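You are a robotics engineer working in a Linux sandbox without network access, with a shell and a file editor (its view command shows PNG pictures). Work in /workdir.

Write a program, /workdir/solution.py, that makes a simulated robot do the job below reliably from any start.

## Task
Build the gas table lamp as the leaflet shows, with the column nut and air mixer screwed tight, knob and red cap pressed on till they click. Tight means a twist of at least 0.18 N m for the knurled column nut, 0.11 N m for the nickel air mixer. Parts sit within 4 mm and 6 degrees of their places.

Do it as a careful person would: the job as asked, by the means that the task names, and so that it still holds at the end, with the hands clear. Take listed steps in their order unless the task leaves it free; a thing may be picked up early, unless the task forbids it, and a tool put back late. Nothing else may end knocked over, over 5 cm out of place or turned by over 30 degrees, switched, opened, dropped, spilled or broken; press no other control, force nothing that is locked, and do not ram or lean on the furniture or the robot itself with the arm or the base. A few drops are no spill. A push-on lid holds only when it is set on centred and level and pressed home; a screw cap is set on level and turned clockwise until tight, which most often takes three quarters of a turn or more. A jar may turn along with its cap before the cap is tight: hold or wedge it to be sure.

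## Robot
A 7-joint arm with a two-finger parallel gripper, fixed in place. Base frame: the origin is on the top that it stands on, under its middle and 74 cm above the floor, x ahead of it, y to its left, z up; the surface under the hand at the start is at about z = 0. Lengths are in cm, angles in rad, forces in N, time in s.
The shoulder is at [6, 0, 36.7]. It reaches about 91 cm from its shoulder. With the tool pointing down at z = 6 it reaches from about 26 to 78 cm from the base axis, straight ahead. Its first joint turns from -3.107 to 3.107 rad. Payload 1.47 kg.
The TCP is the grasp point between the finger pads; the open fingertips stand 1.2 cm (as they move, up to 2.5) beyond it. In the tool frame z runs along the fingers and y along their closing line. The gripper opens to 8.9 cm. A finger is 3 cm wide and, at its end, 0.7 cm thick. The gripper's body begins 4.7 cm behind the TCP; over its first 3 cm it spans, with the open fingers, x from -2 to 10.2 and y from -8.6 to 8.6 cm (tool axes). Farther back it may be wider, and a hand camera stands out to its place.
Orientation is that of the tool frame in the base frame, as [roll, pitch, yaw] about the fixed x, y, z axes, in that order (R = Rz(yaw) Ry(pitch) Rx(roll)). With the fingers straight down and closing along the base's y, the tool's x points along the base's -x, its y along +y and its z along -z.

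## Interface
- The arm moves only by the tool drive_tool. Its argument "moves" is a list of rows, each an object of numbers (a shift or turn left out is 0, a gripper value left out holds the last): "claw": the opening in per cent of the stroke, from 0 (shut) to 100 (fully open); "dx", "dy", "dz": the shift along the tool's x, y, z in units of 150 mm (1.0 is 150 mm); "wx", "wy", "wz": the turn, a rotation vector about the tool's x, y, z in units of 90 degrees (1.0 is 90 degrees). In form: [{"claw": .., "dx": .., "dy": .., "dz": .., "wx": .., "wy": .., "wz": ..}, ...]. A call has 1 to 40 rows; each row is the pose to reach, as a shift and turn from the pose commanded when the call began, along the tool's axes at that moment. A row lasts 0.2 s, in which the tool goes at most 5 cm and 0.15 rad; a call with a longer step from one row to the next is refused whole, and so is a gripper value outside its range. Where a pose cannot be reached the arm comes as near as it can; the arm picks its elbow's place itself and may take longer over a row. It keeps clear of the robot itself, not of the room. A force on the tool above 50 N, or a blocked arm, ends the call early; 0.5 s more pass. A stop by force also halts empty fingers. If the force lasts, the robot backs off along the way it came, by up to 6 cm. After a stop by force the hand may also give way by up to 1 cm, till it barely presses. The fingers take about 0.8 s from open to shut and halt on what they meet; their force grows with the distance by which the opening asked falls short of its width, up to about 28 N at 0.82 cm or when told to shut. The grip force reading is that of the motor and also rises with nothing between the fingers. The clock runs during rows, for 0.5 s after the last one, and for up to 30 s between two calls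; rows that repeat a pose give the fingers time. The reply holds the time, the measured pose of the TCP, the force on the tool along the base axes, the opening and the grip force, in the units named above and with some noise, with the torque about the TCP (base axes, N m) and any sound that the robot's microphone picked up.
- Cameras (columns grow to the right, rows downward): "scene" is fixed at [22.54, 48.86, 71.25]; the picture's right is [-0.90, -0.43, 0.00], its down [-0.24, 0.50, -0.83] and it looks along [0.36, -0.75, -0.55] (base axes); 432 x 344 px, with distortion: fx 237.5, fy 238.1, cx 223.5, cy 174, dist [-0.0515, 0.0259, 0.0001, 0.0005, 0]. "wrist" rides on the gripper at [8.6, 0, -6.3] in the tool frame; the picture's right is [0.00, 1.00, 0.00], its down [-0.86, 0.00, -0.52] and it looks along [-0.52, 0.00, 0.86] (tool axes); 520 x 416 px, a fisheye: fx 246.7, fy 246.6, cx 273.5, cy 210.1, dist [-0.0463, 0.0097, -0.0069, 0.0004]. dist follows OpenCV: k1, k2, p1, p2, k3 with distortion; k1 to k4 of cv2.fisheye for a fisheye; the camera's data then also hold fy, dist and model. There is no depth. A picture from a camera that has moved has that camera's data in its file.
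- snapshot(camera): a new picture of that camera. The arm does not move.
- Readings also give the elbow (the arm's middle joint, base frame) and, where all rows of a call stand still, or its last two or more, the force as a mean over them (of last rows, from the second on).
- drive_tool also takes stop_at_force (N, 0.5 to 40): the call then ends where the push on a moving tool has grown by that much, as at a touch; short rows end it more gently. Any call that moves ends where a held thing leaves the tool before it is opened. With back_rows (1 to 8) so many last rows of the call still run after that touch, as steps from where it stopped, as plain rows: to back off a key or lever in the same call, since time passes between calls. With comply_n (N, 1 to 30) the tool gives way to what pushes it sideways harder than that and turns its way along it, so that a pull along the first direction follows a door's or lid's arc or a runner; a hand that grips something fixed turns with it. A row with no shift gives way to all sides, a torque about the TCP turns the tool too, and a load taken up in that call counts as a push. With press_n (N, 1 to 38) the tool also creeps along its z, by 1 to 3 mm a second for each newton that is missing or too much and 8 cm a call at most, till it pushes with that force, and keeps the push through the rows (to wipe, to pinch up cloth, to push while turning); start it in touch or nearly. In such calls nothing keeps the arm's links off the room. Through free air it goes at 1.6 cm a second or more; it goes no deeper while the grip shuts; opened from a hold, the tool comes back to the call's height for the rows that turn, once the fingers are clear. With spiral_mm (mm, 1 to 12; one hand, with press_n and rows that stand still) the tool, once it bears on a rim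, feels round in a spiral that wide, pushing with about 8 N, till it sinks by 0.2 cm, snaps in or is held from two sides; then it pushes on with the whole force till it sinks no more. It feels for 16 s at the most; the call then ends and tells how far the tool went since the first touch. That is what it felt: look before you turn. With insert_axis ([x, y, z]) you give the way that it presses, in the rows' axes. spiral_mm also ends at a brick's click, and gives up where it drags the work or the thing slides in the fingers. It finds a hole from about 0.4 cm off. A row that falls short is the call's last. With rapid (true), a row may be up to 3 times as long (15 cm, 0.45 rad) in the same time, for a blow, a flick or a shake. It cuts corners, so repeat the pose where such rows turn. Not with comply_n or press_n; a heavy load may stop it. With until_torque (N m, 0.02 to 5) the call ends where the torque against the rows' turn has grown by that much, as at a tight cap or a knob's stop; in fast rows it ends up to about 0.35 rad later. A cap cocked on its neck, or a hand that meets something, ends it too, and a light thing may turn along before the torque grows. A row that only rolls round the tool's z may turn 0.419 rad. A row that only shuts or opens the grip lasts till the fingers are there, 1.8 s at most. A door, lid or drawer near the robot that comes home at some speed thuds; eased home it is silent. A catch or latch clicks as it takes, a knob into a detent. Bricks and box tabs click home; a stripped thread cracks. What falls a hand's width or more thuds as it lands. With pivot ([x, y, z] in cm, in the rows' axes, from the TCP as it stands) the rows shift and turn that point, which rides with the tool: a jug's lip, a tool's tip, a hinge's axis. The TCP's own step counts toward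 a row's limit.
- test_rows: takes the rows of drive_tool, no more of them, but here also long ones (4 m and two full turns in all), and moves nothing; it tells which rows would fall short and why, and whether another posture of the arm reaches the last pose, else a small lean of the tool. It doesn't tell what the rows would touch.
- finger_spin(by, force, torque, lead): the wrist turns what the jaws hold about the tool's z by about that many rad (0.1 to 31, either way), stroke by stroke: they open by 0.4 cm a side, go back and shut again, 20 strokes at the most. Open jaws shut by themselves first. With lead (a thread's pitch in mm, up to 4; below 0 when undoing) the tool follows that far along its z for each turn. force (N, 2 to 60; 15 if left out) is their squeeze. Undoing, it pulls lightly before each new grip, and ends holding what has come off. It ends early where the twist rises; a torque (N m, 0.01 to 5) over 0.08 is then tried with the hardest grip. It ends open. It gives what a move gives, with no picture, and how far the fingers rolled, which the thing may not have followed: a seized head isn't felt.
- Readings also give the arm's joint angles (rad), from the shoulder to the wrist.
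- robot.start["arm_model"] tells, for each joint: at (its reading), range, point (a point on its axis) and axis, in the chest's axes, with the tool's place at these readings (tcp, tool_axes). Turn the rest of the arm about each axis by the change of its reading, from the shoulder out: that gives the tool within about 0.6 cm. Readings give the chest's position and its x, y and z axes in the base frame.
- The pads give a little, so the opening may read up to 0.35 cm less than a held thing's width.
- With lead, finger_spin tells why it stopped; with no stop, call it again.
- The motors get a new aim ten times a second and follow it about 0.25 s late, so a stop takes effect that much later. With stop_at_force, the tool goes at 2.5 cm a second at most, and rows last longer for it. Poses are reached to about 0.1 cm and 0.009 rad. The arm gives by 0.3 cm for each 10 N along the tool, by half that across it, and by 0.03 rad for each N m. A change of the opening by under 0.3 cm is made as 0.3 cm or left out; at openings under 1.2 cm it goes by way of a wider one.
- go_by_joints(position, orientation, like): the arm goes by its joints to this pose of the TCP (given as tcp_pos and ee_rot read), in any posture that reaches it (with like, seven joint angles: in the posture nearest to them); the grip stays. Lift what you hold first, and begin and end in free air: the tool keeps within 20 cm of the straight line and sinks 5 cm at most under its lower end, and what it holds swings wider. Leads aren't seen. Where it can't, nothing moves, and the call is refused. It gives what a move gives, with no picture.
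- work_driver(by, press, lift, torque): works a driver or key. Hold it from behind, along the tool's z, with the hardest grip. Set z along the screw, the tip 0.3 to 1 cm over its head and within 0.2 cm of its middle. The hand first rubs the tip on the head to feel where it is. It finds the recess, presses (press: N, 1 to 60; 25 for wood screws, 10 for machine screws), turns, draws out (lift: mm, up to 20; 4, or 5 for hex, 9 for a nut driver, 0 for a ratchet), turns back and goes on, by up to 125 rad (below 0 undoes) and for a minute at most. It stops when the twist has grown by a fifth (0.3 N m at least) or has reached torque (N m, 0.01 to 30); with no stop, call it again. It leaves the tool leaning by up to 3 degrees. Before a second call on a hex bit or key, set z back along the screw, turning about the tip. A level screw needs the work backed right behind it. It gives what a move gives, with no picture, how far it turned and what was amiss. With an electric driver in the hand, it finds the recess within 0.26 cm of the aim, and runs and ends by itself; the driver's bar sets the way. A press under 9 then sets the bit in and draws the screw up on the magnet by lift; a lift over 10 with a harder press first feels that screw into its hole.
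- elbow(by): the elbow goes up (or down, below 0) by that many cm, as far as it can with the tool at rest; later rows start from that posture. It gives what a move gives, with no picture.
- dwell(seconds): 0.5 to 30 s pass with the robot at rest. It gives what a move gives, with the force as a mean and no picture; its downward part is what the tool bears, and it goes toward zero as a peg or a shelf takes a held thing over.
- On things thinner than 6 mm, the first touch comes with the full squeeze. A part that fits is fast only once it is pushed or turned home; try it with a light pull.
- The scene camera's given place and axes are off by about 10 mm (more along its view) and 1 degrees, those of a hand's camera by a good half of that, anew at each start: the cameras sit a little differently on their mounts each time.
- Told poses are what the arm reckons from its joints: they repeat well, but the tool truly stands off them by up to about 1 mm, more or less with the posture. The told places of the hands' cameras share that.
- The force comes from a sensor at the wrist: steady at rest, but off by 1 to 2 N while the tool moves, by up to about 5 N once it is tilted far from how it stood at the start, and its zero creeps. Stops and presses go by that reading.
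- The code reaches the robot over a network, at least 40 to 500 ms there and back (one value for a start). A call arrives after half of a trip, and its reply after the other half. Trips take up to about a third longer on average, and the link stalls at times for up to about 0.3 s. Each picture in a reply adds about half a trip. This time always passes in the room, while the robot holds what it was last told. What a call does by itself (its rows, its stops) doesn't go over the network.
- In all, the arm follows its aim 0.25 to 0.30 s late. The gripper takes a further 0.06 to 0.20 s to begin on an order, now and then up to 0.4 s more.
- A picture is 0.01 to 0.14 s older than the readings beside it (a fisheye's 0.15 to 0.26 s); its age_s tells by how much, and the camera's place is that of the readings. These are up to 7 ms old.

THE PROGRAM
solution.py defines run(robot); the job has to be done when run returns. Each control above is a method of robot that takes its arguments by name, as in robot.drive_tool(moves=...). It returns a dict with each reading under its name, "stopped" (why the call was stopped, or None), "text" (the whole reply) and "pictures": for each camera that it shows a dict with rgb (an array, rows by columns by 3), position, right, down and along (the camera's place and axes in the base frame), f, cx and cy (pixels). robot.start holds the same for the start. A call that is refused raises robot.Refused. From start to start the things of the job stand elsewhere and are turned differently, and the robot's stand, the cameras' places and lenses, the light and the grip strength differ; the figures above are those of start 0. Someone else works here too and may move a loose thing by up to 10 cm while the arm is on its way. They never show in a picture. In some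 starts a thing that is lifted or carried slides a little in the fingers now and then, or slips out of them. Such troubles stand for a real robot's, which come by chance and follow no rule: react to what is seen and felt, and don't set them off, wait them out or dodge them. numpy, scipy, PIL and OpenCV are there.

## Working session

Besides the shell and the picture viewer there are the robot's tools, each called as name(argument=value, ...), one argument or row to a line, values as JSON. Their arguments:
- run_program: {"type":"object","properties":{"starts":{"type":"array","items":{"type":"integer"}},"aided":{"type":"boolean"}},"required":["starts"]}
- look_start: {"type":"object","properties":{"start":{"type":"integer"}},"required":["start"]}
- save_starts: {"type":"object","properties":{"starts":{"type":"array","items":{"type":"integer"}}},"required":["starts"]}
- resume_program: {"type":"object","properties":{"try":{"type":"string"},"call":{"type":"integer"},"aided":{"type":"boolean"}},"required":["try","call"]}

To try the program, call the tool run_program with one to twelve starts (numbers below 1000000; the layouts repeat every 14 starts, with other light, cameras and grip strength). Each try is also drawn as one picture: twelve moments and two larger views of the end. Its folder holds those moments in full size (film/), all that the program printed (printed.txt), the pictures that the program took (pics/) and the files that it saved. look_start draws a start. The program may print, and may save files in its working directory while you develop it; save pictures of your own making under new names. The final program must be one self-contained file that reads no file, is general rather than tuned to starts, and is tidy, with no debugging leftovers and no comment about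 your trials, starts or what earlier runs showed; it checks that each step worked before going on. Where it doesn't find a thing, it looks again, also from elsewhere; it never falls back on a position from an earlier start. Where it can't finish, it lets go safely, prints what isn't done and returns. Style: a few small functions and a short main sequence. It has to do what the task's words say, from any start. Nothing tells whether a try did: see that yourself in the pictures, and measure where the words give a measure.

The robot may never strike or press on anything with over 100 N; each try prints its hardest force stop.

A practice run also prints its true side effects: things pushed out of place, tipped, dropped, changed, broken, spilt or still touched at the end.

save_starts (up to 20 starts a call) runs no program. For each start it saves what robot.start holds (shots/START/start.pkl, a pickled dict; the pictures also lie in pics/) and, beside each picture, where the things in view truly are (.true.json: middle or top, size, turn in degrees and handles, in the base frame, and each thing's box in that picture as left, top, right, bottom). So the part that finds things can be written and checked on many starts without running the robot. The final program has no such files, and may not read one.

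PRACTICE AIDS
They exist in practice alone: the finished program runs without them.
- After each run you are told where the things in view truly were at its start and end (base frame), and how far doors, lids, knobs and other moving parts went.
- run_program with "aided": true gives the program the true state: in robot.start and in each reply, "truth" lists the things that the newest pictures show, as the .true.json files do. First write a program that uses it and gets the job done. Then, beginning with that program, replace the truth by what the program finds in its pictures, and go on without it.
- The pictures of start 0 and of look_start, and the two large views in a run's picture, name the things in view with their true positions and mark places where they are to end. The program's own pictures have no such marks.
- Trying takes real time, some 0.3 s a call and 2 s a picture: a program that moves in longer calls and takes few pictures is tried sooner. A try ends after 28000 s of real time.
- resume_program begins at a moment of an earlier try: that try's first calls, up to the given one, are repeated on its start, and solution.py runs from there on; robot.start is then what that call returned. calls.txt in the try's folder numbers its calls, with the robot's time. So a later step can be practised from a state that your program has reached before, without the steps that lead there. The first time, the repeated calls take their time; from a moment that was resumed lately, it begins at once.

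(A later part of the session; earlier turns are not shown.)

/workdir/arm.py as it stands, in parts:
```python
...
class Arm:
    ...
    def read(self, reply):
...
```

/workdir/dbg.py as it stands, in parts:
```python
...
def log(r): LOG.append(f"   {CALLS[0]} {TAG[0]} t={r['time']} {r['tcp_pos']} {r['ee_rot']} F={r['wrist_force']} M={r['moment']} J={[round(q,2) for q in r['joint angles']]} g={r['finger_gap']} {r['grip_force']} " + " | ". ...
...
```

```bash
cd /workdir && cat see.py const0.py dbg.py calib.py find.py
```

```text
import collections
import contextlib
import itertools
import re

import cv2
import numpy as np
from scipy.optimize import least_squares, milp
from scipy.spatial.transform import Rotation

UP = np.array([0.0, 0.0, 1.0])
FLAT = np.eye(3)[:2]


def unit(v):
    return v / np.linalg.norm(v, axis=-1, keepdims=True)


def lattice(*axes):
    return np.stack(np.meshgrid(*axes, indexing="ij"), -1).reshape(-1, len(axes))


def around(count):
    return np.linspace(0, 2 * np.pi, count, endpoint=False)


def rims(profile):
    """Points on the circles that the corners of a half cross-section sweep."""
    return np.array([(r * np.cos(angle), r * np.sin(angle), z) for r, z in profile for angle in around(8 + int(6 * r))])


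def fingertip(gap):
    """How far the fingertips stand beyond the TCP at this opening; they swing on links."""
    return np.sqrt(5.5 ** 2 - (gap / 2 - 0.9) ** 2) - 3.0


def fingers(gap):
    """The pieces of the hand that its camera sees, each as corners in tool axes."""
    half, tip = gap / 2, fingertip(gap)
    boxes = [((-1.6, 1.6), (half - 0.08, half + 1.2), (tip + 0.1, tip - 4.2)),
             ((-2.0, 2.0), (half + 0.3, half + 3.0), (tip - 3.8, -4.7)),
             ((-2.0, 3.8), (0.0, 4.5), (-4.6, -6.0))]
    return [lattice(*box) * [1, side, 1] for box in boxes for side in (1, -1)]


class View:
    """A wrist picture, its edges, and the pose of the hand that took it."""

    def __init__(self, picture, tcp, axes, gap, mount, hidden=()):
        self.lens, self.rgb = picture, picture["rgb"]
        self.tcp, self.axes, self.gap = tcp, axes, gap
        self.fine = edge_field(self.rgb) * 1000
        self.free = np.zeros(self.fine.shape[:2], np.uint8)
        cv2.circle(self.free, (int(2 * picture["cx"]), int(2 * picture["cy"])), int(2.06 * picture["f"]), 1, -1)
        self.set_mount(mount, hidden)

    def set_mount(self, mount, hidden):
        self.eye, self.frame = self.tcp + self.axes @ mount[:3], self.axes @ Rotation.from_rotvec(mount[3:]).as_matrix()
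        self.hide(*(self.tcp + corners @ self.axes.T for corners in hidden))

    def hide(self, *bodies):
        """Leave out what these convex bodies (points) cover."""
        for points in bodies:
            cv2.fillConvexPoly(self.free, cv2.convexHull(np.int32(2 * np.column_stack(self.project(points)))), 0)
        self.fine = np.int16(np.dstack([self.fine[..., :2] * self.free[..., None], self.free * 1000.0]))
        self.coarse = cv2.GaussianBlur(self.fine, None, 2.2)

    def project(self, points):
        x, y, z = np.moveaxis(np.float32(points - self.eye) @ np.float32(self.frame), -1, 0)
        radius = np.sqrt(x * x + y * y) + 1e-9
        angle = np.arctan2(radius, z)
        scale = angle * np.polyval(np.float32([*self.lens["dist"][::-1], 1]), np.minimum(angle, 1.3) ** 2) / radius
        return self.lens["cx"] + self.lens["f"] * x * scale, self.lens["cy"] + self.lens["fy"] * y * scale

    def shows(self, point):
        return cv2.remap(self.free, *2 * np.array(self.project(point[None, None])), cv2.INTER_NEAREST).all()

    def support(self, points, tangents, shifts, coarse):
        """For each shift of a contour: the edge strength along it, and how many of its points show."""
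        du, dv = np.subtract(self.project(points + 0.05 * tangents), self.project(points))
        twice = 2 * np.arctan2(du, -dv)
        u, v = self.project(points + shifts[:, None])
        found = cv2.remap(self.coarse if coarse else self.fine, 2 * u + 0.5, 2 * v + 0.5, cv2.INTER_LINEAR)
        return np.array([found[..., 0] @ np.cos(twice) + found[..., 1] @ np.sin(twice), found[..., 2].sum(1)]) / 1000


def edge_field(rgb):
    """Edge strength (0 to 1) times cos and sin of twice the edge's direction, at double size."""
    image = cv2.resize(np.sqrt(rgb.astype(np.float32) + 20), None, fx=2, fy=2, interpolation=cv2.INTER_CUBIC)
    grey = image.mean(2, keepdims=True)
    image = cv2.GaussianBlur(grey + 1.5 * (image - grey), None, 1.2)
    gx, gy = cv2.Scharr(image, -1, 1, 0), cv2.Scharr(image, -1, 0, 1)
    xx, yy, xy = (gx * gx).sum(2), (gy * gy).sum(2), (gx * gy).sum(2)
    size = np.sqrt(xx + yy) + 1e-6
    peak = cv2.GaussianBlur(cv2.dilate(size, np.ones((7, 7))), None, 1.5)
    return np.dstack([xx - yy, 2 * xy]) / (size * (peak + 3 * np.median(size)))[..., None]


class Shape:
    """Turned pieces on one axis, given as half cross-sections; those in `among` only hide them."""

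    def __init__(self, profiles, among=()):
        self.profiles, self.size = profiles, np.ptp(np.vstack(profiles), axis=0).max()
        solid = np.zeros((1400, 350), np.uint8)
        for profile in (*profiles, *among):
            cv2.fillPoly(solid, [np.int32(np.round(profile * 50))], 1)
        self.solid = cv2.erode(solid, None)

    def contour(self, eye, spacing):
        """Points and tangents of the rims and outlines that show from eye."""
        rows = []
        for profile in self.profiles:
            steps = np.diff(profile, axis=0)
            bends = np.abs(np.diff(np.unwrap(np.arctan2(steps[:, 1], steps[:, 0]))))
            for r, z in profile[:-1][np.r_[True, bends > 0.7]]:
                rows += [(r, z, angle, 0, 0, 1) for angle in around(int(2 * np.pi * r / spacing))]
            for (r, z), (dr, dz) in zip(profile, steps):
                graze = (r + dr * (eye[2] - z) / dz) / (np.hypot(*eye[:2]) + 1e-6) if dz > 0 else 1
                count = int(np.hypot(dr, dz) / spacing + 0.7) if abs(graze) < 1 else 0
                rows += [(r + dr * t, z + dz * t, side * np.arccos(graze), dr, dz, 0)
                         for t in (np.arange(count) + 0.5) / max(count, 1) for side in (1, -1)]
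        r, z, angle, dr, dz, rim = np.array(rows).T
        cos, sin = np.cos(angle + np.arctan2(eye[1], eye[0])), np.sin(angle + np.arctan2(eye[1], eye[0]))
        points = np.column_stack([r * cos, r * sin, z])
        tangents = unit(np.column_stack([dr * cos - rim * sin, dr * sin + rim * cos, dz]))
        rays = np.float32(50 * (points[:, None] + unit(eye - points)[:, None] * np.linspace(0.35, 2.8, 32)[:, None] ** 2))
        shown = ~cv2.remap(self.solid, np.hypot(rays[..., 0], rays[..., 1]), rays[..., 2].copy(), 0).any(1)
        return points[shown], tangents[shown]


def best_shift(traces, spans, step):
    """The shift, within the spans (vectors), that lays (view, points, tangents) best on the edges."""
    counts = [max(1, round(np.linalg.norm(span) / step)) for span in spans]
    shifts = lattice(*[np.linspace(-1, 1, 2 * n + 1) for n in counts]) @ np.array(spans)
    strength, shown = sum(view.support(points, tangents, shifts, step > 0.12) for view, points, tangents in traces)
    scores = strength / np.maximum(shown, 0.5 * sum(len(points) for _, points, _ in traces))
    return shifts[scores.argmax()], scores.max()


def fit(views, shape, place, spans, steps=(0.2, 0.06, 0.015), tilt=np.eye(3)):
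    """Where near place the shape's base lies, and how well its contour matches there (0 to 1)."""
    spans = np.array(spans, float)
    for step in steps:
        spacing = (0.4 if step > 0.12 else 0.15) * np.sqrt(shape.size / 2)
        contours = [shape.contour((view.eye - place) @ tilt, spacing) for view in views]
        traces = [(view, place + p @ tilt.T, t @ tilt.T) for view, (p, t) in zip(views, contours)]
        shift, score = best_shift(traces, spans, step)
        place, spans = place + shift, unit(spans) * step
    return place, score
SHOULDER = np.array([6.0, 0.0, 36.7])
PLATE = (14.0, 13.5)
OPEN = 8.88
GIVE = 0.03
MOUNT = np.r_[8.6, 0.0, -6.35, Rotation.from_euler("xyz", [-31.15, 0, 90], degrees=True).as_rotvec()]
import pickle, time, os  #DEBUG
np.set_printoptions(precision=2, suppress=True, linewidth=200)  #DEBUG
SHOTS, TAG, LOG, MERITS, CALLS, THERE = [], [""], [], [], [0], []  #DEBUG
def log(r): LOG.append(f"   {CALLS[0]} {TAG[0]} t={r['time']} {r['tcp_pos']} {r['ee_rot']} F={r['wrist_force']} M={r['moment']} J={[round(q,2) for q in r['joint angles']]} g={r['finger_gap']} {r['grip_force']} " + " | ".join(l for l in r['text'].split('\n') if l.split(':')[0] not in ('time','tcp_pos','ee_rot','wrist_force','moment','finger_gap','grip_force','joint angles','elbow','chest position','chest axes','mean force','stops so far') and not l.startswith('joints allow')))  #DEBUG
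def note(*a): LOG.append(f"* {CALLS[0]} {TAG[0]} " + " ".join(f"{x:.2f}" if isinstance(x, (float, np.floating)) else str(x) for x in a))  #DEBUG
def dump(): pickle.dump(SHOTS, open('shots.pkl', 'wb')); open('log.txt', 'w').write('\n'.join(LOG)+'\n')  #DEBUG
class Counted:  #DEBUG
    def __init__(s, r): s.r, s.start, s.Refused = r, r.start, r.Refused  #DEBUG
    def __getattr__(s, k): CALLS[0] += 1; return getattr(s.r, k)  #DEBUG
ROOM = {}  #DEBUG
def true(r): return [t for t in r.get("truth") or [] if TAG[0] and t['name'].endswith(TAG[0].split(':')[0].split()[-1])]  #DEBUG
def held(arm, r):  #DEBUG
    for t in true(r) if arm.width else []:  #DEBUG
        off = (t['centre'] - arm.base() - height(TAG[0].split(':')[0]) / 2 * UP) @ arm.axes  #DEBUG
        if np.linalg.norm(off) > 0.25 or t['tilt'] > 2: note("OFF", off, t['tilt'], t['centre'])  #DEBUG

def rays(view, pixels):
    """Unit directions, in the camera's axes, of fisheye pixels."""
    lens = view.lens
    flat = (pixels - [lens["cx"], lens["cy"]]) / [lens["f"], lens["fy"]]
    angle = radius = np.linalg.norm(flat, axis=1, keepdims=True)
    for _ in range(8):
        angle = radius / np.polyval([*lens["dist"][::-1], 1], angle ** 2)
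    return np.hstack([unit(flat) * np.sin(angle), np.cos(angle)])


def matched_rays(views):
    """Features seen twice: the two views' numbers, and the two directions."""
    sift, found, numbers, directions = cv2.SIFT_create(contrastThreshold=0.02, enable_precise_upscale=True), [], [], []
    for view in views:
        keys, looks = sift.detectAndCompute(view.rgb, view.free[::2, ::2])
        found.append((rays(view, np.array([key.pt for key in keys])), looks))
    for i, j in itertools.combinations(range(len(views)), 2):
        for best, second in cv2.BFMatcher().knnMatch(found[i][1], found[j][1], k=2):
            if best.distance < 0.75 * second.distance:
                numbers.append((i, j))
                directions.append((found[i][0][best.queryIdx], found[j][0][best.trainIdx]))
    return np.array(numbers), np.array(directions)


def tcp_in_camera(views, mount):
    """Where the TCP lies in the camera's axes, by the outline of the open fingers."""
    picture = dict(views[0].lens, rgb=np.mean([view.rgb for view in views], 0))
    view = View(picture, np.zeros(3), np.eye(3), views[0].gap, mount)
    pad, tip = view.gap / 2 + 0.06, fingertip(view.gap) - 0.1
    edges = np.array([[(1.33, pad, tip), (-1.47, pad, tip)], [(-1.47, pad, tip), (-1.47, pad, tip - 3.5)],
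                      [(1.43, pad + 0.2, tip + 0.1), (1.43, pad + 0.7, tip + 0.1)],
                      [(1.43, pad + 0.7, tip), (1.43, pad + 0.7, tip - 1.5)]])
    starts, ends = np.concatenate([edges, edges * [1, -1, 1]]).swapaxes(0, 1)
    points = np.linspace(starts, ends, 20)[2:-2].reshape(-1, 3)
    tangents, tcp = np.tile(unit(ends - starts), (16, 1)), np.zeros(3)
    for span, step in ((0.6, 0.06), (0.08, 0.01)):
        tcp = tcp + best_shift([(view, points + tcp, tangents)], span * np.eye(3), step)[0]
    return (tcp - view.eye) @ view.frame


def calibrate(views):
    """The camera's true place and turn on the hand: rays to a feature meet, the fingers show where they are."""
    numbers, directions = matched_rays(views)
    tcps, axes = np.array([view.tcp for view in views]), np.array([view.axes for view in views])

    def misses(mount):
        a, b = np.einsum("nkij,nkj->kni", (axes @ Rotation.from_rotvec(mount[3:]).as_matrix())[numbers], directions)
        base = np.diff((tcps + axes @ mount[:3])[numbers], axis=1)[:, 0]
        spread = np.sqrt(np.sum(np.cross(base, a) ** 2 + np.cross(base, b) ** 2, 1)) + 1e-9
        return views[0].lens["f"] * np.sum(np.cross(a, b) * base, 1) / spread

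    def mount_at(turn):
        return np.r_[-Rotation.from_rotvec(turn).apply(tcp), turn]

    mount = MOUNT
    for pixels in (5, 1.5, 0.5):
        mount = least_squares(misses, mount, loss="cauchy", f_scale=pixels, x_scale=[1, 1, 1, .03, .03, .03]).x
    tcp = tcp_in_camera(views, mount)
    return mount_at(least_squares(lambda turn: misses(mount_at(turn)), mount[3:], loss="cauchy", f_scale=0.5).x)

# ---------------------------------------------------------------- finding things

def standing(name):
    return Shape([PROFILES[name]] + [PROFILES["holder"]] * (name in IN_HOLDER))


def radius(name):
    return PROFILES[name][:, 0].max()


def height(name):
    return PROFILES[name][:, 1].max()


def nearest(views, place, count):
    return sorted(views, key=lambda view: (not view.shows(place), np.linalg.norm(view.eye - place)))[:count]


def likeness(views, name, place, score):
    """About 1 where both contour and colour are those of the named thing."""
    side = PROFILES[name][:PROFILES[name][:, 1].argmax() + 1]
    r, z = (np.interp(np.linspace(0, len(side) - 1, 12), np.arange(len(side)), column) for column in (side - [0.12, 0]).T)
    samples = []
    for view in views:
        angle = np.arctan2(*(view.eye - place)[1::-1]) + np.linspace(-1.2, 1.2, 9)[:, None]
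        points = place + np.stack(np.broadcast_arrays(r * np.cos(angle), r * np.sin(angle), z), -1)
        samples.append(cv2.remap(view.rgb, *view.project(points), cv2.INTER_LINEAR).reshape(-1, 3))
    red, green, blue = np.log(np.vstack(samples) + 8.0).T
    misses = (np.column_stack([red - green, green - blue, green]) - LOOKS[name][1:]) * [0.8, 0.8, 0.2]
    return 1.6 * np.tanh(score / LOOKS[name][0]) - np.linalg.norm(misses, axis=1).mean() / 2 - np.linalg.norm(np.median(misses, 0))


def sightings(views, name, spots):
    """The likeliest places of a thing within 2.5 cm of any of the spots, as (likeness, name, place)."""
    shape = standing(name)
    for span, step, count, keep in ((2.5, 0.3, 3, 10), (0.4, 0.08, 5, 6)):
        found = []
        for spot in spots:
            near = nearest(views, spot, count)
            place, score = fit(near, shape, spot, span * FLAT, (step,))
            found.append((likeness(near, name, place, score), name, place))
        found = sorted(found, key=lambda sighting: -sighting[0])[:keep]
        spots = [place for _, _, place in found]
    return found


def clash(name, place, other, other_place):
    return name == other or np.hypot(*(place - other_place)[:2]) < radius(name) + radius(other) - 0.7


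def recognise(views, names, spots, known):
    """Places for the named things: the best set of sightings that clash neither with each other nor with the known."""
    found = [sighting for name in names for sighting in sightings(views, name, spots * [1, 1, name != "foot"])
             if sighting[0] > 0.3 and not any(clash(*sighting[1:], *thing) for thing in known.items())]
    if not found:
        return {}
    rows = np.eye(len(found))
    pairs = [rows[i] + rows[j] for i, j in itertools.combinations(range(len(found)), 2) if clash(*found[i][1:], *found[j][1:])]
    chosen = milp([-merit for merit, _, _ in found], integrality=1, constraints=(np.vstack([rows, *pairs]), 0, 1)).x
    MERITS[:] = sorted([(*f, x > 0.5) for f, x in zip(found, chosen)], key=lambda f: -f[0])  #DEBUG
    return {name: place for (_, name, place), taken in zip(found, chosen) if taken > 0.5}


def find_trays(views):
    """Outlines of the blue felt trays in the views, as corner points."""
    xs, ys = np.arange(-40, 90, 0.5), np.arange(-100, 100, 0.5)
    ground = lattice(xs, ys, [FELT]).reshape(len(xs), len(ys), 3)
    blueness, shown = [], []
    for view in views:
        pixels = np.array(view.project(ground))
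        rgb = np.log(cv2.remap(cv2.blur(view.rgb, (3, 3)), *pixels, cv2.INTER_LINEAR) + 3.0)
        blueness.append(rgb[..., 2] - rgb[..., 0])
        shown.append((cv2.remap(view.free, *2 * pixels, cv2.INTER_NEAREST) > 0) & (np.linalg.norm(ground - view.eye, axis=2) < 70))
    table = np.percentile(np.array(blueness)[np.array(shown)], 60)
    votes = np.sum(np.where(blueness > table + 0.22, 2, -1) * shown, 0)
    felt = cv2.morphologyEx(np.uint8(votes > 0), cv2.MORPH_OPEN, None)
    felt = cv2.morphologyEx(felt, cv2.MORPH_CLOSE, np.ones((7, 7)))
    boxes = [cv2.minAreaRect(patch) for patch in cv2.findContours(felt, cv2.RETR_EXTERNAL, cv2.CHAIN_APPROX_SIMPLE)[0]]
    return [cv2.boxPoints(box)[:, ::-1] / 2 + [xs[0], ys[0]] for box in boxes if 40 < min(box[1]) and max(box[1]) < 76]


def spots_within(corners, margin):
    """A 5 cm grid over the convex outline of the corners, at the felt's height."""
    outline = cv2.convexHull(np.float32(corners))
    spots = lattice(np.arange(-40, 90, 5.0), np.arange(-100, 100, 5.0), [FELT])
    return spots[[cv2.pointPolygonTest(outline, spot[:2], True) > -margin for spot in spots]]
```

```bash
cd /workdir && cat sm.py nt.sh lg.sh dev.py; ls; ls -d */ | head -30; ls runs* tries* 2>/dev/null | tail -20; df -h . | tail -1
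```

```text
import sys,re,glob
for d in sorted(sum((glob.glob(f'runs/{a}*') for a in sys.argv[1:]),[])):
    try: L=open(d+'/log.txt').read().split('\n')
    except OSError: continue
    N=[re.match(r'\* (\d+) ([a-z ]*):([a-z]+) (.*)',l) for l in L]; N=[m.groups() for m in N if m]
    num=lambda t:[float(x) for x in re.findall(r'-?\d+\.\d*|-?\d+',t)]
    print('==',d[5:],re.sub(r'\s+',' ',next((l for l in L if l.startswith('*') and "[(" in l and ':' not in l),''))[:130])
    o=[]
    for c,n,p,t in N:
        v=num(t); n=n.split()[-1]
        if t.startswith('rest') and (abs(v[2])>.15 or abs(v[0])>.12 or abs(v[1])>.12): o.append(f'{n} rest {v}')
        if t.startswith('over seat') and (abs(v[0])>.2 or v[1]<.65): o.append(f'{n} seat {v}')
        if t.startswith('whole') and v[3]<.33: o.append(f'{n} whole {v[3:]}')
        if t.startswith('grip') and v[2]<.3 and (n,p)!=('cover','put'): o.append(f'{n}:{p} room {v}')
        if t.startswith(('TROUBLE','search','lamp')): o.append(c+' '+n+' '+re.sub(r'\s+|array|np.float64',' ',t)[:150])
        if t.startswith('doubt'): o.append(f'{c} {n} doubt {v[-1]}')
    off={}
    for c,n,p,t in N:
        if t.startswith('OFF'):
            v=num(t)[:4]
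            if n not in off or max(abs(a-b)/s for a,b,s in zip(v,off[n],(.2,.2,.2,2.5)))>1: off[n]=v; o.append(f'{c} {n}:{p} OFF {v}')
    for l in L:
        if 'first touch' in l: o.append('SPIRAL '+' '.join(l.split()[:3]))
        m=re.search('heard: ([^|]*)',l)
        if m and 'press' not in l: o.append('heard '+m[1]+' '.join(l.split()[:3]))
    print('  ','; '.join(o))
    print('   spin',[(l.split()[2][:3],round(float(re.search(r'rolled: ([\d.]+)',l)[1])),num(l.split('t=')[1])[3],'S' if 'torque asked' in l else '?' if 'stopped' in l else '') for l in L if 'rolled' in l],'press',[max([num(t)[1] for c,n,p,t in N if t.startswith('pressed') and n==k and num(t)[2]==0]+[0]) for k in('red cap','knob')])
#!/bin/bash
# notes and remarkable replies
grep -E '^\*|[0-9] [a-z]+[a-z:]* [a-z]' /workdir/runs/$1/log.txt | grep -E '^\*| g=[0-9.]+ [0-9.]+ [a-z]' | grep -E "${2:-.}" | grep -vE "${3:-zzzz}" | sed -E 's/the force on the tool changed by as much as was asked; the commanded pose now lies on the row.s line, as far along as the tool got/FSTOP/; s/ t=.* g=/ g=/; s/, / /g; s/  */ /g; s/\[ /[/g' | grep -vE 'row [0-9]+: FSTOP$' | cut -c1-${4:-400}
#!/bin/bash
# lg.sh run from to
awk -v a=$2 -v b=$3 '{n=($1=="*")?$2:$1; if(n>=a&&n<=b)print}' /workdir/runs/$1/log.txt | sed 's/the force on the tool changed by as much as was asked; the commanded pose now lies on the row.s line, as far along as the tool got/FSTOP/; s/, / /g; s/  */ /g' | cut -c1-${4:-330}
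for f in 'see const0 dbg arm kit calib find plan'.split(): exec(open('/workdir/'+f+'.py').read())
import json,sys,glob
from vis import grid
def truth(s):
    T={}
    for c in ('wrist','scene'):
        for t in json.load(open(f'shots/{s%14}/pics/000_{c}.true.json'))['things']: T[t['name']]=t
    out={n:np.array(t['centre'][:2]) for k,t in T.items() for n in PROFILES if k.endswith(n)}
    a=np.radians(T['bronze spindle']['yaw']+90);R=np.array([[np.cos(a),-np.sin(a)],[np.sin(a),np.cos(a)]])
    out['air mixer']=out['spindle']+R@[7,0];out['knob']=out['column nut']+R@[0,-6.6];out['red cap']=out['burner head']+R@[0,-6.6];out.setdefault('mixing tube',out['mantle']+R@[7,0])
    a=np.radians(T['table lamp foot']['yaw']);d=np.array([np.cos(a),np.sin(a)]);out['foot']=out['foot']-1.4*d;out['valve']=out['foot']+6.2*d;out['nipple']=out['foot']-5.2*d
    return {n:np.r_[p,0 if n in('foot','valve','nipple') else .9] for n,p in out.items()}
def mkview(x,mount=None): return View(*x[1:5],x[5] if mount is None else mount,fingers(x[4]))
def crop(view,target,fov,n=240,pts=(),gamma=.7):
    a=unit(target-view.eye);r=unit(np.cross(view.frame[:,1],a));d=np.cross(a,r)
    g=np.linspace(-.5,.5,n)*fov
    P=target+g[None,:,None]*r+g[:,None,None]*d
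    im=cv2.remap(view.rgb[...,::-1],*view.project(P),cv2.INTER_LANCZOS4);im=np.uint8(255*(im/255)**gamma)
    for Q,col in zip(pts,[(0,0,255),(0,255,0),(255,255,0)]):
        q=Q-view.eye;q=q/(q@a)[:,None]*np.linalg.norm(target-view.eye)
        for u,v in zip((q@r/fov+.5)*(n-1),(q@d/fov+.5)*(n-1)): cv2.circle(im,(int(u*16),int(v*16)),10,col,-1,cv2.LINE_AA,4)
    return im
def label(im,t): cv2.putText(im,t,(3,12),0,.42,(0,255,255),1);return im
__pycache__
arm.py
ba.py
cal0.pkl
cal1.py
calib.py
const0.py
dbg.py
dev.py
e1.py
e2.py
e3.py
e4.py
e5.py
find.py
job.py
job_old.py
kit.py
lg.sh
lib0.py
m1.py
mk.sh
mounts.pkl
nt.sh
old
pfit.py
pics
plan.py
prof.py
prof2.py
runs
see.py
sh.py
shots
sm.py
solution.py
start0
t1.py
t2.py
t_cal.py
t_cal2.py
t_conf.py
t_find.py
t_gal.py
t_plan.py
t_rec.py
t_v.py
v
vis.py
x.py
__pycache__/
old/
pics/
runs/
shots/
start0/
v/
013_start4
013_start9
014_start1
014_start3
014_start4
014_start9
015_start1
015_start10
015_start11
015_start12
015_start3
015_start7
016_start7
017_start7
018_start12
018_start13
018_start16
018_start19
018_start3
018_start7
/dev/vda        252G  3.5G   78G   5% /
```

```bash
cd /workdir && python3 sm.py 018 | tr -d "'" | cut -c1-2200; cat runs/018_start16/printed.txt; ls runs/018_start16
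```

```text
== 018_start12 * 26 [ 9.22 -0.1 -7.12 -0.43 -0.42 1.53] 19 [(0.8, mixing tube), (0.8, shade), (0.81, gallery)]
   ring seat [-0.33, 0.7, 11.0, 12.6, 0.0]; 270 tube doubt 0.39; tube rest [0.14, -0.01, -0.06]; cowl rest [0.07, -0.15, -0.04]; cowl seat [-0.1, 0.6, 24.3, 27.5, 0.0]
   spin [(nut, 19, 12.0, ), (nut, 16, 11.82, ), (nut, 2, 11.8, S), (mix, 19, 13.86, ), (mix, 5, 13.78, S)] press [16.2, 15.8]
== 018_start13 * 26 [ 9.29 0.04 -6.55 -0.44 -0.42 1.53] 19 [(0.93, gallery), (0.96, red cap), (0.99, shade)]
   knob rest [0.1, -0.16, 0.05]; 171 collar doubt 0.04; 185 collar search [(collar,  ([ 21.33, -60.55, 0.9 ]),  ([ 22.5 , -53.05, 0.9 ]))] [(collar, 0.92)]; 73 knob:put OFF [-0.26, 0.06, -0.07, 1.0]
   spin [(nut, 19, 12.02, ), (nut, 16, 11.84, ), (nut, 2, 11.84, S), (mix, 19, 13.82, ), (mix, 5, 13.78, S)] press [22.8, 16.7]
== 018_start16 * 26 [ 8.76 -0.08 -6.27 -0.42 -0.43 1.52] 19 [(0.82, gallery), (0.9, mixing tube), (0.93, foot)]
   knob rest [0.07, -0.16, -0.02]; 218 nut TROUBLE it does not get tight; 224 nut TROUBLE the arm fell short (None); 234 nut lamp [ 34.35 -37.92 0. ] [ 34.3 -37.92 0. ] 0.54; carrier rest [0.14, -0.08, 0.29]; 421 chimney TROUBLE it slipped out of the fingers; 434 chimney TROUBLE it slipped out of the fingers; shade seat [-0.0, 0.64, 15.3, 22.2, 0.0]; 514 cowl TROUBLE it slipped out of the fingers; 529 cowl search [(smoke cowl,  ([ 38.13, -55.2 , 0.9 ]),  ([ 36.02, -56.8 , 0.9 ]))] [(smoke cowl, 0.86)]; 402 shade carrier:lower OFF [0.0, 0.05, 0.38, 1.0]; 421 chimney:gripped OFF [-0.27, 0.01, 3.9, 0.0]; 514 smoke cowl:gripped OFF [0.16, 2.69, 3.97, 0.0]
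   spin [(nut, 19, 12.04, ), (nut, 16, 11.76, ), (nut, 4, 11.78, ?), (nut, 0, 11.77, ?), (nut, 0, 11.76, ?), (nut, 0, 12.38, S), (mix, 19, 13.86, ), (mix, 5, 13.73, S)] press [7.6, 17.4]
== 018_start19 * 24 [ 8.77 -0.4 -6.7 -0.41 -0.42 1.52] 19 [(0.84, mixing tube), (0.86, gallery), (0.87, shutter ring)]
   knob rest [0.17, -0.22, 0.05]; knob seat [-0.23, 0.55]; 130 spindle TROUBLE it slipped out of the fingers; 207 nut doubt 0.03; 221 nut search [(column nut,  ([ 21.32, -67.26, 0.9 ]),  ([ 26.48, -73.67, 0.9 ]))] [(column nut, 0.52)]; ring rest [0.02, 0.0, 0.24]; gallery rest [0.04, -0.07, 0.34]; 422 carrier TROUBLE it slipped out of the fingers; 509 crown TROUBLE it slipped out of the fingers; cowl seat [-0.37, 0.72, 24.3, 27.5, 0.0]; 130 spindle:gripped OFF [-0.07, 0.01, 4.04, 0.0]; 297 shutter ring:gripped OFF [-0.05, 0.02, 0.25, 0.0]; 355 gallery:put OFF [0.11, -0.02, 0.29, 2.0]; 422 shade carrier:gripped OFF [0.59, 0.05, 2.76, 0.0]; 509 shade crown:put OFF [-0.05, -0.16, 21.65, 0.0]; SPIRAL 245 column nut:lower; SPIRAL 334 mixing tube:lower
   spin [(nut, 19, 11.94, ), (nut, 16, 11.64, ), (nut, 3, 11.56, S), (mix, 19, 13.71, ), (mix, 5, 13.54, S)] press [15.1, 23.7]
== 018_start3 * 24 [ 9.59 0.1 -6.35 -0.43 -0.43 1.52] 19 [(0.84, gallery), (0.89, mixing tube), (0.89, shade)]
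   knob rest [0.13, -0.24, 0.03]; knob seat [-0.3, 0.66]; spindle rest [-0.02, -0.04, 4.35]; ring rest [0.02, -0.05, 0.26]; ring seat [-0.33, 0.79, 11.0, 12.6, 0.0]; 386 carrier TROUBLE it slipped out of the fingers; 394 carrier lamp [ 34.26 -37.08 0. ] [ 34.27 -37.07 0. ] 0.38; carrier seat [-0.16, 0.56, 13.9, 18.5, 11.0]; carrier seat [0.49, 0.61, 13.9, 18.5, 11.0]; 402 carrier lamp [ 34.27 -37.07 0. ] [ 34.25 -37.09 0. ] 0.36; carrier seat [-0.13, 0.57, 13.9, 18.5, 11.0]; shade seat [-0.27, 0.66, 15.3, 22.2, 0.0]; 259 shutter ring:put OFF [-0.07, 0.03, 0.26, 0.0]; 386 shade carrier:put OFF [1.6, 0.08, 7.74, 9.0]; SPIRAL 297 mixing tube:lower
   spin [(nut, 19, 12.02, ), (nut, 16, 11.86, ), (nut, 2, 11.77, S), (mix, 19, 13.97, ), (mix, 5, 13.92, S)] press [14.9, 15.5]
== 018_start7 * 26 [ 8.32 0.51 -6.03 -0.42 -0.42 1.53] 19 [(0.88, shade), (0.9, mixing tube), (0.91, foot)]
   cap rest [-0.01, -0.04, 0.25]; knob rest [0.15, -0.2, 0.04]; knob seat [-0.23, 0.85]; 276 tube doubt 0.38; shade seat [-0.4, 0.59, 15.3, 22.2, 0.0]
   spin [(nut, 19, 12.01, ), (nut, 16, 11.8, ), (nut, 2, 11.8, S), (mix, 19, 13.91, ), (mix, 5, 13.91, S)] press [23.0, 31.9]
column nut: it does not get tight
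column nut: the arm fell short (None)
chimney: it slipped out of the fingers
chimney: it slipped out of the fingers
smoke cowl: it slipped out of the fingers
calls.txt
film
film.png
log.txt
pics
printed.txt
shots.pkl
solution.py
state_air_mixer_245.pkl
state_burner_head_338.pkl
state_chimney_411.pkl
state_china_ball_143.pkl
state_collar_165.pkl
state_column_nut_191.pkl
state_foot_cover_98.pkl
state_gallery_316.pkl
state_knob_62.pkl
state_mantle_361.pkl
state_mixing_tube_292.pkl
state_red_cap_26.pkl
state_shade_460.pkl
state_shade_carrier_385.pkl
state_shade_crown_482.pkl
state_shutter_ring_270.pkl
state_smoke_cowl_504.pkl
state_spindle_120.pkl
```

```bash
cd /workdir && ./lg.sh 018_start16 205 246 420; echo; ./lg.sh 018_start3 372 405 260
```

```text
 206 column nut:put t=398.9 [34.29 -37.83 14.93] [3.142 -0.002 -0.925] F=[-0.6 0.0 -0.6] M=[0.0 -0.08 0.0] J=[-0.18 0.41 -0.75 2.21 0.45 0.67 -0.33] g=2.55 28.0 
* 207 column nut:put whole [ 34.38 -37.94 0. ] 0.60 [0.64 0.59]
* 207 column nut:put mate [ 34.35 -37.92 -0. ]
 208 column nut:lower t=401.4 [34.3 -37.99 13.51] [3.142 -0.002 -0.925] F=[-0.5 0.1 -0.3] M=[-0.01 -0.07 0.02] J=[-0.21 0.45 -0.71 2.21 0.49 0.64 -0.35] g=2.55 28.4 
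 209 column nut:lower t=402.6 [34.29 -37.81 13.49] [3.142 -0.002 -0.925] F=[-0.4 0.0 -0.3] M=[0.0 -0.06 0.0] J=[-0.21 0.44 -0.71 2.21 0.49 0.64 -0.35] g=2.55 27.9 
 210 column nut:lower t=403.9 [34.36 -37.89 13.47] [3.142 -0.002 -0.925] F=[-0.6 0.0 -0.5] M=[0.0 -0.09 0.0] J=[-0.21 0.45 -0.71 2.21 0.49 0.64 -0.35] g=2.55 27.6 
 211 column nut:lower t=407.1 [34.29 -37.85 12.39] [3.142 0.0 -0.925] F=[-0.3 0.2 0.5] M=[0.02 -0.05 0.0] J=[-0.23 0.47 -0.69 2.21 0.52 0.62 -0.37] g=2.55 27.8 stopped in row 12: FSTOP
* 211 column nut:lower down [ 34.32 -37.88 9.56] [-0.3 0.2 0.5]
 212 column nut:lower t=408.2 [34.29 -37.85 12.39] [3.142 -0.002 -0.925] F=[-0.5 0.0 0.4] M=[0.01 -0.09 0.0] J=[-0.23 0.47 -0.69 2.21 0.52 0.62 -0.37] g=2.55 27.7 
* 212 column nut:lower rest [-0.03 0.03 -0.01]
 213 column nut:lower t=409.4 [34.29 -37.85 12.38] [3.142 -0.002 -0.925] F=[-0.6 0.1 0.4] M=[-0.01 -0.09 0.01] J=[-0.23 0.47 -0.69 2.21 0.52 0.62 -0.37] g=3.6 0.1 
 214 column nut:screw t=473.7 [34.29 -37.94 12.04] [3.13 0.005 1.855] F=[-0.5 0.0 0.1] M=[0.01 -0.08 0.01] J=[0.08 0.7 -1.03 2.17 0.91 0.79 2.87] g=3.89 0.0 fingers rolled: 19.199 | strokes: 7
 215 column nut:screw t=534.9 [34.28 -37.86 11.76] [-3.141 0.023 1.85] F=[-0.4 -0.1 -0.2] M=[0.0 -0.06 0.01] J=[0.07 0.67 -1.0 2.19 0.88 0.73 2.9] g=3.89 0.0 fingers rolled: 15.708 | strokes: 6
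 216 column nut:screw t=578.5 [34.3 -37.68 11.78] [3.133 0.021 1.447] F=[-0.9 0.6 -0.1] M=[-0.02 -0.14 -0.01] J=[0.33 1.22 -1.4 2.15 1.37 1.22 3.08] g=2.61 27.5 fingers rolled: 4.189 | strokes: 7 | stopped: the arm has no room for the strokes
 217 column nut:screw t=605.3 [34.3 -37.68 11.77] [3.133 0.021 1.447] F=[-0.9 0.0 0.0] M=[0.03 -0.2 -0.04] J=[0.33 1.23 -1.4 2.15 1.37 1.22 3.08] g=2.61 27.7 fingers rolled: 0.035 | strokes: 5 | stopped: the arm has no room for the strokes
 218 column nut:screw t=633.5 [34.3 -37.69 11.76] [3.135 0.021 1.448] F=[-0.6 0.2 0.3] M=[-0.08 -0.03 0.04] J=[0.33 1.23 -1.4 2.15 1.37 1.22 3.08] g=2.61 27.5 fingers rolled: 0.035 | strokes: 5 | stopped: the arm has no room for the strokes
* 218 column nut:screw TROUBLE it does not get tight
 219 column nut:stock t=635.0 [34.3 -37.69 11.75] [3.135 0.021 1.448] F=[-0.7 0.3 -0.2] M=[-0.05 -0.1 0.01] J=[0.33 1.23 -1.4 2.15 1.37 1.22 3.08] g=3.8 0.0 
 220 column nut:stock t=637.2 [34.33 -37.66 16.09] [3.135 0.021 1.448] F=[-0.6 0.6 -0.3] M=[-0.09 -0.08 0.0] J=[0.36 1.48 -1.63 2.13 1.47 1.55 3.06] g=3.8 0.1 
 221 column nut:stock t=638.4 [34.26 -37.68 22.03] [3.133 0.023 1.447] F=[-0.5 0.3 0.0] M=[-0.06 -0.07 0.0] J=[0.34 1.49 -1.78 2.1 1.4 1.69 3.06] g=3.8 0.1 
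 222 column nut:stock t=639.7 [34.28 -37.71 28.03] [3.134 0.023 1.449] F=[-0.4 0.6 -0.3] M=[-0.09 -0.05 0.01] J=[0.3 1.46 -1.92 2.02 1.32 1.81 3.06] g=3.8 0.1 
* 223 column nut:stock unwound [0.34 1.485 -1.785 2.096 1.398 1.689 3.06] [0.297 1.457 -1.92 2.021 1.319 1.81 3.06]
 224 column nut:stock t=641.1 [34.24 -37.72 27.93] [3.135 0.022 1.412] F=[-0.8 0.2 -0.3] M=[-0.03 -0.13 0.02] J=[0.18 1.71 -2.07 2.01 1.49 2.06 3.06] g=3.8 0.0 out of reach approached as far as the arm can: row 1 (row 1: joint 7 at its end (1 is at the shoulder); short by 0.2 cm and 0.087 rad)
* 224 column nut:stock TROUBLE the arm fell short (None)
 225 column nut:stock t=642.2 [34.27 -37.7 27.95] [3.135 0.021 1.414] F=[-0.7 0.2 -0.1] M=[-0.02 -0.12 0.01] J=[0.18 1.71 -2.07 2.01 1.49 2.06 3.06] g=3.8 0.1 
 226 column nut:stock t=644.0 [34.25 -37.68 30.0] [3.135 0.021 1.414] F=[-0.7 0.3 -0.2] M=[-0.05 -0.11 0.0] J=[0.16 1.67 -2.1 1.98 1.45 2.08 3.05] g=3.8 0.1 
 227 column nut:stock t=645.2 [34.28 -37.66 36.0] [3.135 0.021 1.414] F=[-0.8 0.1 0.0] M=[-0.03 -0.11 0.01] J=[0.1 1.56 -2.2 1.86 1.37 2.15 3.05] g=3.8 0.1 
 228 column nut:stock t=652.3 [34.28 -37.61 35.98] [3.14 0.019 1.412] F=[-0.6 0.4 -0.2] M=[-0.06 -0.08 0.01] J=[-0.68 -0.03 -0.23 1.98 -0.02 1.17 -2.32] g=3.8 0.1 
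* 228 column nut:stock unwound [0.164 1.669 -2.101 1.977 1.454 2.075 3.054] [-0.684 -0.028 -0.234 1.981 -0.021 1.173 -2.321]
 229 column nut:stock t=660.4 [29.98 -40.26 22.02] [-3.138 0.003 -2.67] F=[-0.5 0.3 0.0] M=[-0.04 -0.09 0.02] J=[-0.62 0.15 -0.42 2.2 0.09 0.8 1.57] g=3.8 0.2 
 231 column nut:stock t=665.3 [37.45 -41.98 22.01] [3.14 -0.003 -0.93] F=[-0.6 0.3 -0.1] M=[-0.05 -0.09 0.01] J=[-0.79 0.3 -0.15 1.98 0.06 0.86 -0.04] g=3.8 0.1 
 233 column nut:stock t=670.1 [37.8 -34.33 22.02] [3.135 -0.003 0.817] F=[-0.4 0.3 -0.1] M=[-0.04 -0.07 0.0] J=[-0.87 0.13 0.04 2.21 -0.0 0.79 -1.64] g=3.8 0.0 
* 234 column nut:stock lamp [ 34.35 -37.92 0. ] [ 34.3 -37.92 0. ] 0.54
* 234 column nut:stock over seat -0.00 0.83 [([9.0 11.6] 0)]
 235 column nut:screw t=673.7 [37.8 -34.33 22.01] [3.135 -0.003 0.817] F=[-0.4 0.4 0.0] M=[-0.05 -0.07 0.0] J=[-0.87 0.13 0.04 2.21 -0.0 0.79 -1.64] g=3.8 0.0 
 236 column nut:screw t=675.6 [37.8 -34.33 24.02] [3.135 -0.003 0.817] F=[-0.6 0.3 0.0] M=[-0.05 -0.08 0.01] J=[-0.87 0.1 0.04 2.19 0.0 0.84 -1.64] g=3.8 0.0 
 237 column nut:screw t=679.5 [34.34 -37.92 16.58] [3.141 0.002 -0.925] F=[-0.5 0.5 -0.2] M=[-0.07 -0.08 0.0] J=[-0.76 0.27 -0.17 2.22 0.07 0.66 -0.06] g=3.8 0.0 
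 238 column nut:screw t=680.9 [34.23 -37.94 15.42] [3.141 0.002 -0.927] F=[-0.6 0.2 -0.2] M=[-0.04 -0.08 0.0] J=[-0.81 0.29 -0.12 2.23 0.06 0.63 -0.04] g=3.8 0.1 
 239 column nut:screw t=683.6 [34.38 -37.96 12.27] [3.141 0.004 -0.927] F=[-0.6 0.4 0.0] M=[-0.06 -0.09 0.0] J=[-0.82 0.37 -0.11 2.23 0.08 0.55 -0.06] g=3.8 0.1 
 240 column nut:screw t=684.8 [34.37 -37.94 12.38] [3.141 0.002 -0.927] F=[-0.7 0.3 -0.2] M=[-0.05 -0.1 0.0] J=[-0.82 0.37 -0.11 2.23 0.07 0.55 -0.06] g=3.8 0.1 
 241 column nut:screw t=686.1 [34.31 -37.87 12.38] [3.141 0.002 -0.927] F=[-0.6 0.0 -0.4] M=[-0.01 -0.09 0.01] J=[-0.82 0.36 -0.11 2.23 0.07 0.55 -0.06] g=3.8 0.0 
 242 column nut:screw t=698.8 [34.29 -37.92 12.38] [-3.14 0.002 -1.136] F=[-0.4 0.5 0.0] M=[-0.08 -0.06 0.0] J=[-0.78 0.37 -0.15 2.23 0.11 0.55 0.13] g=3.92 0.0 fingers rolled: 0.017 | strokes: 2 | stopped: the twist at the wrist rose to the torque asked for
 243 column nut:screw t=699.8 [34.29 -37.92 12.38] [-3.14 0.002 -1.136] F=[-0.4 0.6 0.0] M=[-0.09 -0.07 0.0] J=[-0.78 0.37 -0.15 2.23 0.11 0.55 0.13] g=3.92 0.2 
 244 column nut:check t=701.9 [34.24 -37.92 16.09] [-3.14 0.002 -1.136] F=[-0.6 0.2 -0.2] M=[-0.05 -0.08 0.01] J=[-0.76 0.28 -0.17 2.22 0.08 0.65 0.15] g=3.92 0.0 
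* 245 column nut:check over seat 0.07 0.91 [([9.0 11.6] 0)]
* 245 air mixer:pick grip 0.00 0 room 2.95
 246 air mixer:pick t=704.5 [34.3 -37.93 16.59] [-3.14 0.0 -1.136] F=[-0.6 0.3 0.0] M=[-0.06 -0.08 0.01] J=[-0.76 0.27 -0.17 2.22 0.08 0.66 0.15] g=8.87 0.1 

 372 shade carrier:pick t=815.5 [26.74 -3.61 26.57] [3.14 0.204 -0.581] F=[0.9 0.3 -0.3] M=[-0.04 0.14 0.03] J=[-0.38 -0.73 0.13 2.8 0.15 1.26 0.23] g=8.89 0.0 
 373 shade carrier:pick t=817.1 [26.84 -3.64 16.04] [-3.141 0.209 -0.583] F=[0.8 0.7 0.1] M=[-0.1 0.1 0.04] J=[-0.37 -0.43 0.16 2.96 0.19 0.81 0.21] g=8.89 0.1 
 375 shade carrier:pick t=818.5 [25.12 -8.39 16.04] [-3.14 0.209 -0.585] F=[0.8 0.5 0.0] M=[-0.07 0.11 0.04] J=[-0.49 -0.42 0.06 2.96 0.08 0.81 0.08] g=7.08 0.1 
 376 shade carrier:pick t=820.1 [23.15 -7.59 6.89] [-3.141 0.209 -0.583] F=[0.9 0.8 0.2] M=[-0.13 0.12 0.05] J=[-0.48 0.01 0.06 3.04 0.11 0.3 0.05] g=7.08 0.1 
* 377 shade carrier:pick there shade carrier 1.05 shade carrier 1.05 shade carrier 1.04
 378 shade carrier:pick t=822.5 [23.23 -7.51 4.29] [-3.141 0.209 -0.583] F=[0.8 1.0 0.3] M=[-0.15 0.11 0.05] J=[-0.48 0.18 0.07 3.01 0.15 0.16 0.03] g=7.08 0.1 
 379 shade carrier:pick t=824.1 [23.27 -7.51 3.76] [-3.141 0.209 -0.583] F=[1.3 0.7 0.2] M=[-0.13 0.17 0.05] J=[-0.48 0.21 0.08 3.0 0.15 0.13 0.03] g=7.08 0.0 
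 380 shade carrier:pick t=825.8 [23.27 -7.51 3.76] [-3.141 0.209 -0.583] F=[0.9 0.7 0.2] M=[-0.16 0.13 0.04] J=[-0.48 0.21 0.08 3.0 0.15 0.13 0.03] g=5.87 27.2 
* 380 shade carrier:pick gap 5.87 grip [ 0.41 -0. 2.84]
 382 shade carrier:gripped t=828.1 [23.27 -7.53 7.83] [-3.141 0.208 -0.585] F=[1.2 0.7 -0.6] M=[-0.12 0.15 0.05] J=[-0.47 -0.05 0.05 3.04 0.11 0.36 0.07] g=5.87 27.7 
* 382 shade carrier:put grip 10.00 -12 room 0.90
 383 shade carrier:put t=829.7 [25.12 -8.33 26.61] [-3.141 0.209 -0.583] F=[0.6 0.5 -1.0] M=[-0.07 0.09 0.02] J=[-0.5 -0.71 0.06 2.79 0.07 1.27 0.09] g=5.87 27.4 
 384 shade carrier:put t=831.9 [26.43 -29.8 26.51] [-3.14 0.21 -0.742] F=[0.8 0.9 -0.6] M=[-0.13 0.1 0.04] J=[-0.71 -0.13 -0.23 2.33 -0.07 1.14 -0.15] g=5.87 28.0 
 386 shade carrier:put t=833.8 [34.4 -37.23 26.4] [-3.138 0.21 -0.742] F=[0.6 1.2 -0.2] M=[-0.16 0.1 0.05] J=[-0.69 0.22 -0.23 1.93 0.02 1.21 -0.19] g=4.8 0.1 stopped in row 5: the held thing left the tool; the commanded pose is now the measured one
* 386 shade carrier:put OFF [1.6 0.08 7.74] 9 [34.2 -37.1 16.2]
* 386 shade carrier:put TROUBLE it slipped out of the fingers
 387 shade carrier:stock t=835.2 [34.4 -37.25 26.4] [-3.138 0.21 -0.742] F=[0.7 0.5 -0.2] M=[-0.08 0.11 0.04] J=[-0.69 0.22 -0.23 1.93 0.02 1.2 -0.19] g=7.08 0.1 
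 388 shade carrier:stock t=836.8 [34.4 -37.15 28.41] [-3.138 0.21 -0.742] F=[0.6 0.4 -0.3] M=[-0.05 0.09 0.03] J=[-0.69 0.2 -0.23 1.9 0.01 1.26 -0.18] g=7.08 0.1 
 389 shade carrier:stock t=841.1 [29.84 -39.36 26.59] [3.14 -0.003 -2.664] F=[0.8 0.4 0.0] M=[-0.06 0.11 0.0] J=[-0.65 0.04 -0.38 2.18 0.02 0.93 1.62] g=7.08 0.2 
 391 shade carrier:stock t=845.4 [37.28 -41.08 26.56] [3.14 0.002 -0.921] F=[0.7 0.5 -0.1] M=[-0.07 0.1 0.01] J=[-0.7 0.22 -0.24 1.96 0.06 0.97 -0.04] g=7.08 0.0 
 393 shade carrier:stock t=849.7 [37.66 -33.31 26.62] [3.14 0.0 0.829] F=[0.7 0.2 0.2] M=[-0.04 0.1 0.01] J=[-0.7 0.04 -0.11 2.18 0.01 0.92 -1.64] g=7.08 0.1 
* 394 shade carrier:stock lamp [ 34.26 -37.08 0. ] [ 34.27 -37.07 0. ] 0.38
* 394 shade carrier:stock over seat -0.16 0.56 [([13.9 18.5] 11)]
 395 shade carrier:check t=854.1 [37.64 -33.37 28.6] [3.14 0.0 0.827] F=[0.9 0.6 0.4] M=[-0.09 0.14 0.01] J=[-0.7 0.01 -0.11 2.15 0.0 0.98 -1.64] g=7.08 0.0 
* 396 shade carrier:check over seat 0.49 0.61 [([13.9 18.5] 11)]
 397 shade carrier:check t=861.2 [29.81 -39.36 26.66] [3.142 0.004 -2.663] F=[0.8 0.3 0.1] M=[-0.04 0.12 0.01] J=[-0.74 0.04 -0.29 2.18 0.02 0.92 1.62] g=7.08 0.2 
 399 shade carrier:check t=865.5 [37.31 -41.1 26.63] [3.14 0.002 -0.923] F=[0.7 0.4 -0.2] M=[-0.06 0.1 0.01] J=[-0.87 0.22 -0.05 1.95 0.01 0.97 -0.0] g=7.08 0.0 
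 401 shade carrier:check t=869.8 [37.68 -33.45 26.6] [3.14 0.002 0.826] F=[1.0 0.3 0.0] M=[-0.04 0.16 0.01] J=[-0.87 0.04 0.06 2.18 -0.01 0.92 -1.63] g=7.08 0.0 
* 402 shade carrier:check lamp [ 34.27 -37.07 0. ] [ 34.25 -37.09 0. ] 0.36
* 402 shade carrier:check over seat -0.13 0.57 [([13.9 18.5] 11)]
* 402 chimney:pick grip 0.00 4 room 3.10
 403 chimney:pick t=877.5 [37.34 -54.95 26.61] [3.141 -0.066 -1.051] F=[1.4 0.0 0.5] M=[-0.03 0.19 0.0] J=[-0.9 0.56 -0.2 1.47 0.12 1.05 -0.07] g=8.89 0.0 
 404 chimney:pick t=879.1 [37.33 -54.86 15.98] [3.14 -0.066 -1.049] F=[0.8 0.6 0.1] M=[-0.1 0.11 0.0] J=[-0.91 0.7 -0.18 1.57 0.16 0.82 -0.1] g=8.89 0.1 
```

```bash
cd /workdir && cat > q3.py <<'E'
import re,glob,sys,numpy as np
for d in sorted(glob.glob('runs/%s*'%sys.argv[1])):
    L=open(d+'/log.txt').read().split('\n'); o={}
    for l in L:
        m=re.match(r'\s+\d+ ([a-z ]*):?([a-z]*) t=.* J=\[([^\]]*)\]',l)
        if m:
            q=eval(m[3]); k=(m[1].split() or [''])[-1]+(':s' if m[2]=='screw' else '')
            if abs(q[2])>abs(o.get(k,0)): o[k]=q[2]
    print(d[5:],' '.join(f'{k} {v}' for k,v in o.items() if abs(v)>.5), sum('unwound' in l for l in L), 'T',re.findall(r' t=([\d.]+)','\n'.join(L))[-1])
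E
python3 q3.py 018; grep -c "slipped" runs/01[0-8]*/printed.txt | grep -v ':0'; ls -d runs/* | wc -l; grep -h slipped runs/0*/printed.txt | sort | uniq -c
```

```text
018_start12  1.52 cover -0.64 spindle -0.68 ball -0.74 collar -0.72 nut -0.78 nut:s -1.04 mixer -0.89 mixer:s -1.04 ring -0.51 gallery 0.58 1 T 1066.1
018_start13  1.17 ball -0.61 collar -0.79 nut -0.98 nut:s -1.03 mixer -1.0 mixer:s -1.08 ring -0.53 gallery 0.63 head 0.57 1 T 1242.2
018_start16  1.4 cap -0.61 knob -0.62 cover -0.76 spindle -0.8 ball -0.88 collar -0.85 nut -2.2 nut:s -1.4 mixer -0.83 mixer:s -0.96 gallery 0.68 head 0.67 cowl -0.65 3 T 1350.1
018_start19  0.72 cap -0.62 cover 0.64 spindle 0.62 ball 0.58 collar 0.56 nut -0.99 nut:s -0.99 mixer -1.0 mixer:s -1.06 ring -0.96 gallery 0.62 head 0.57 crown -0.51 cowl -0.53 0 T 1122.9
018_start3  0.72 cover 0.57 spindle 0.54 ball 0.52 nut -0.9 nut:s -0.98 mixer -0.89 mixer:s -1.03 ring -0.91 gallery 0.52 head 0.51 0 T 1017.0
018_start7  1.46 spindle -0.58 ball -0.68 collar -0.57 nut -0.89 nut:s -1.0 mixer -0.9 mixer:s -1.02 ring -0.88 gallery 0.58 head 0.58 1 T 1066.3
runs/018_start16/printed.txt:3
runs/018_start19/printed.txt:3
runs/018_start3/printed.txt:1
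40
      2 chimney: it slipped out of the fingers
      2 shade carrier: it slipped out of the fingers
      1 shade crown: it slipped out of the fingers
      1 smoke cowl: it slipped out of the fingers
      1 spindle: it slipped out of the fingers
```

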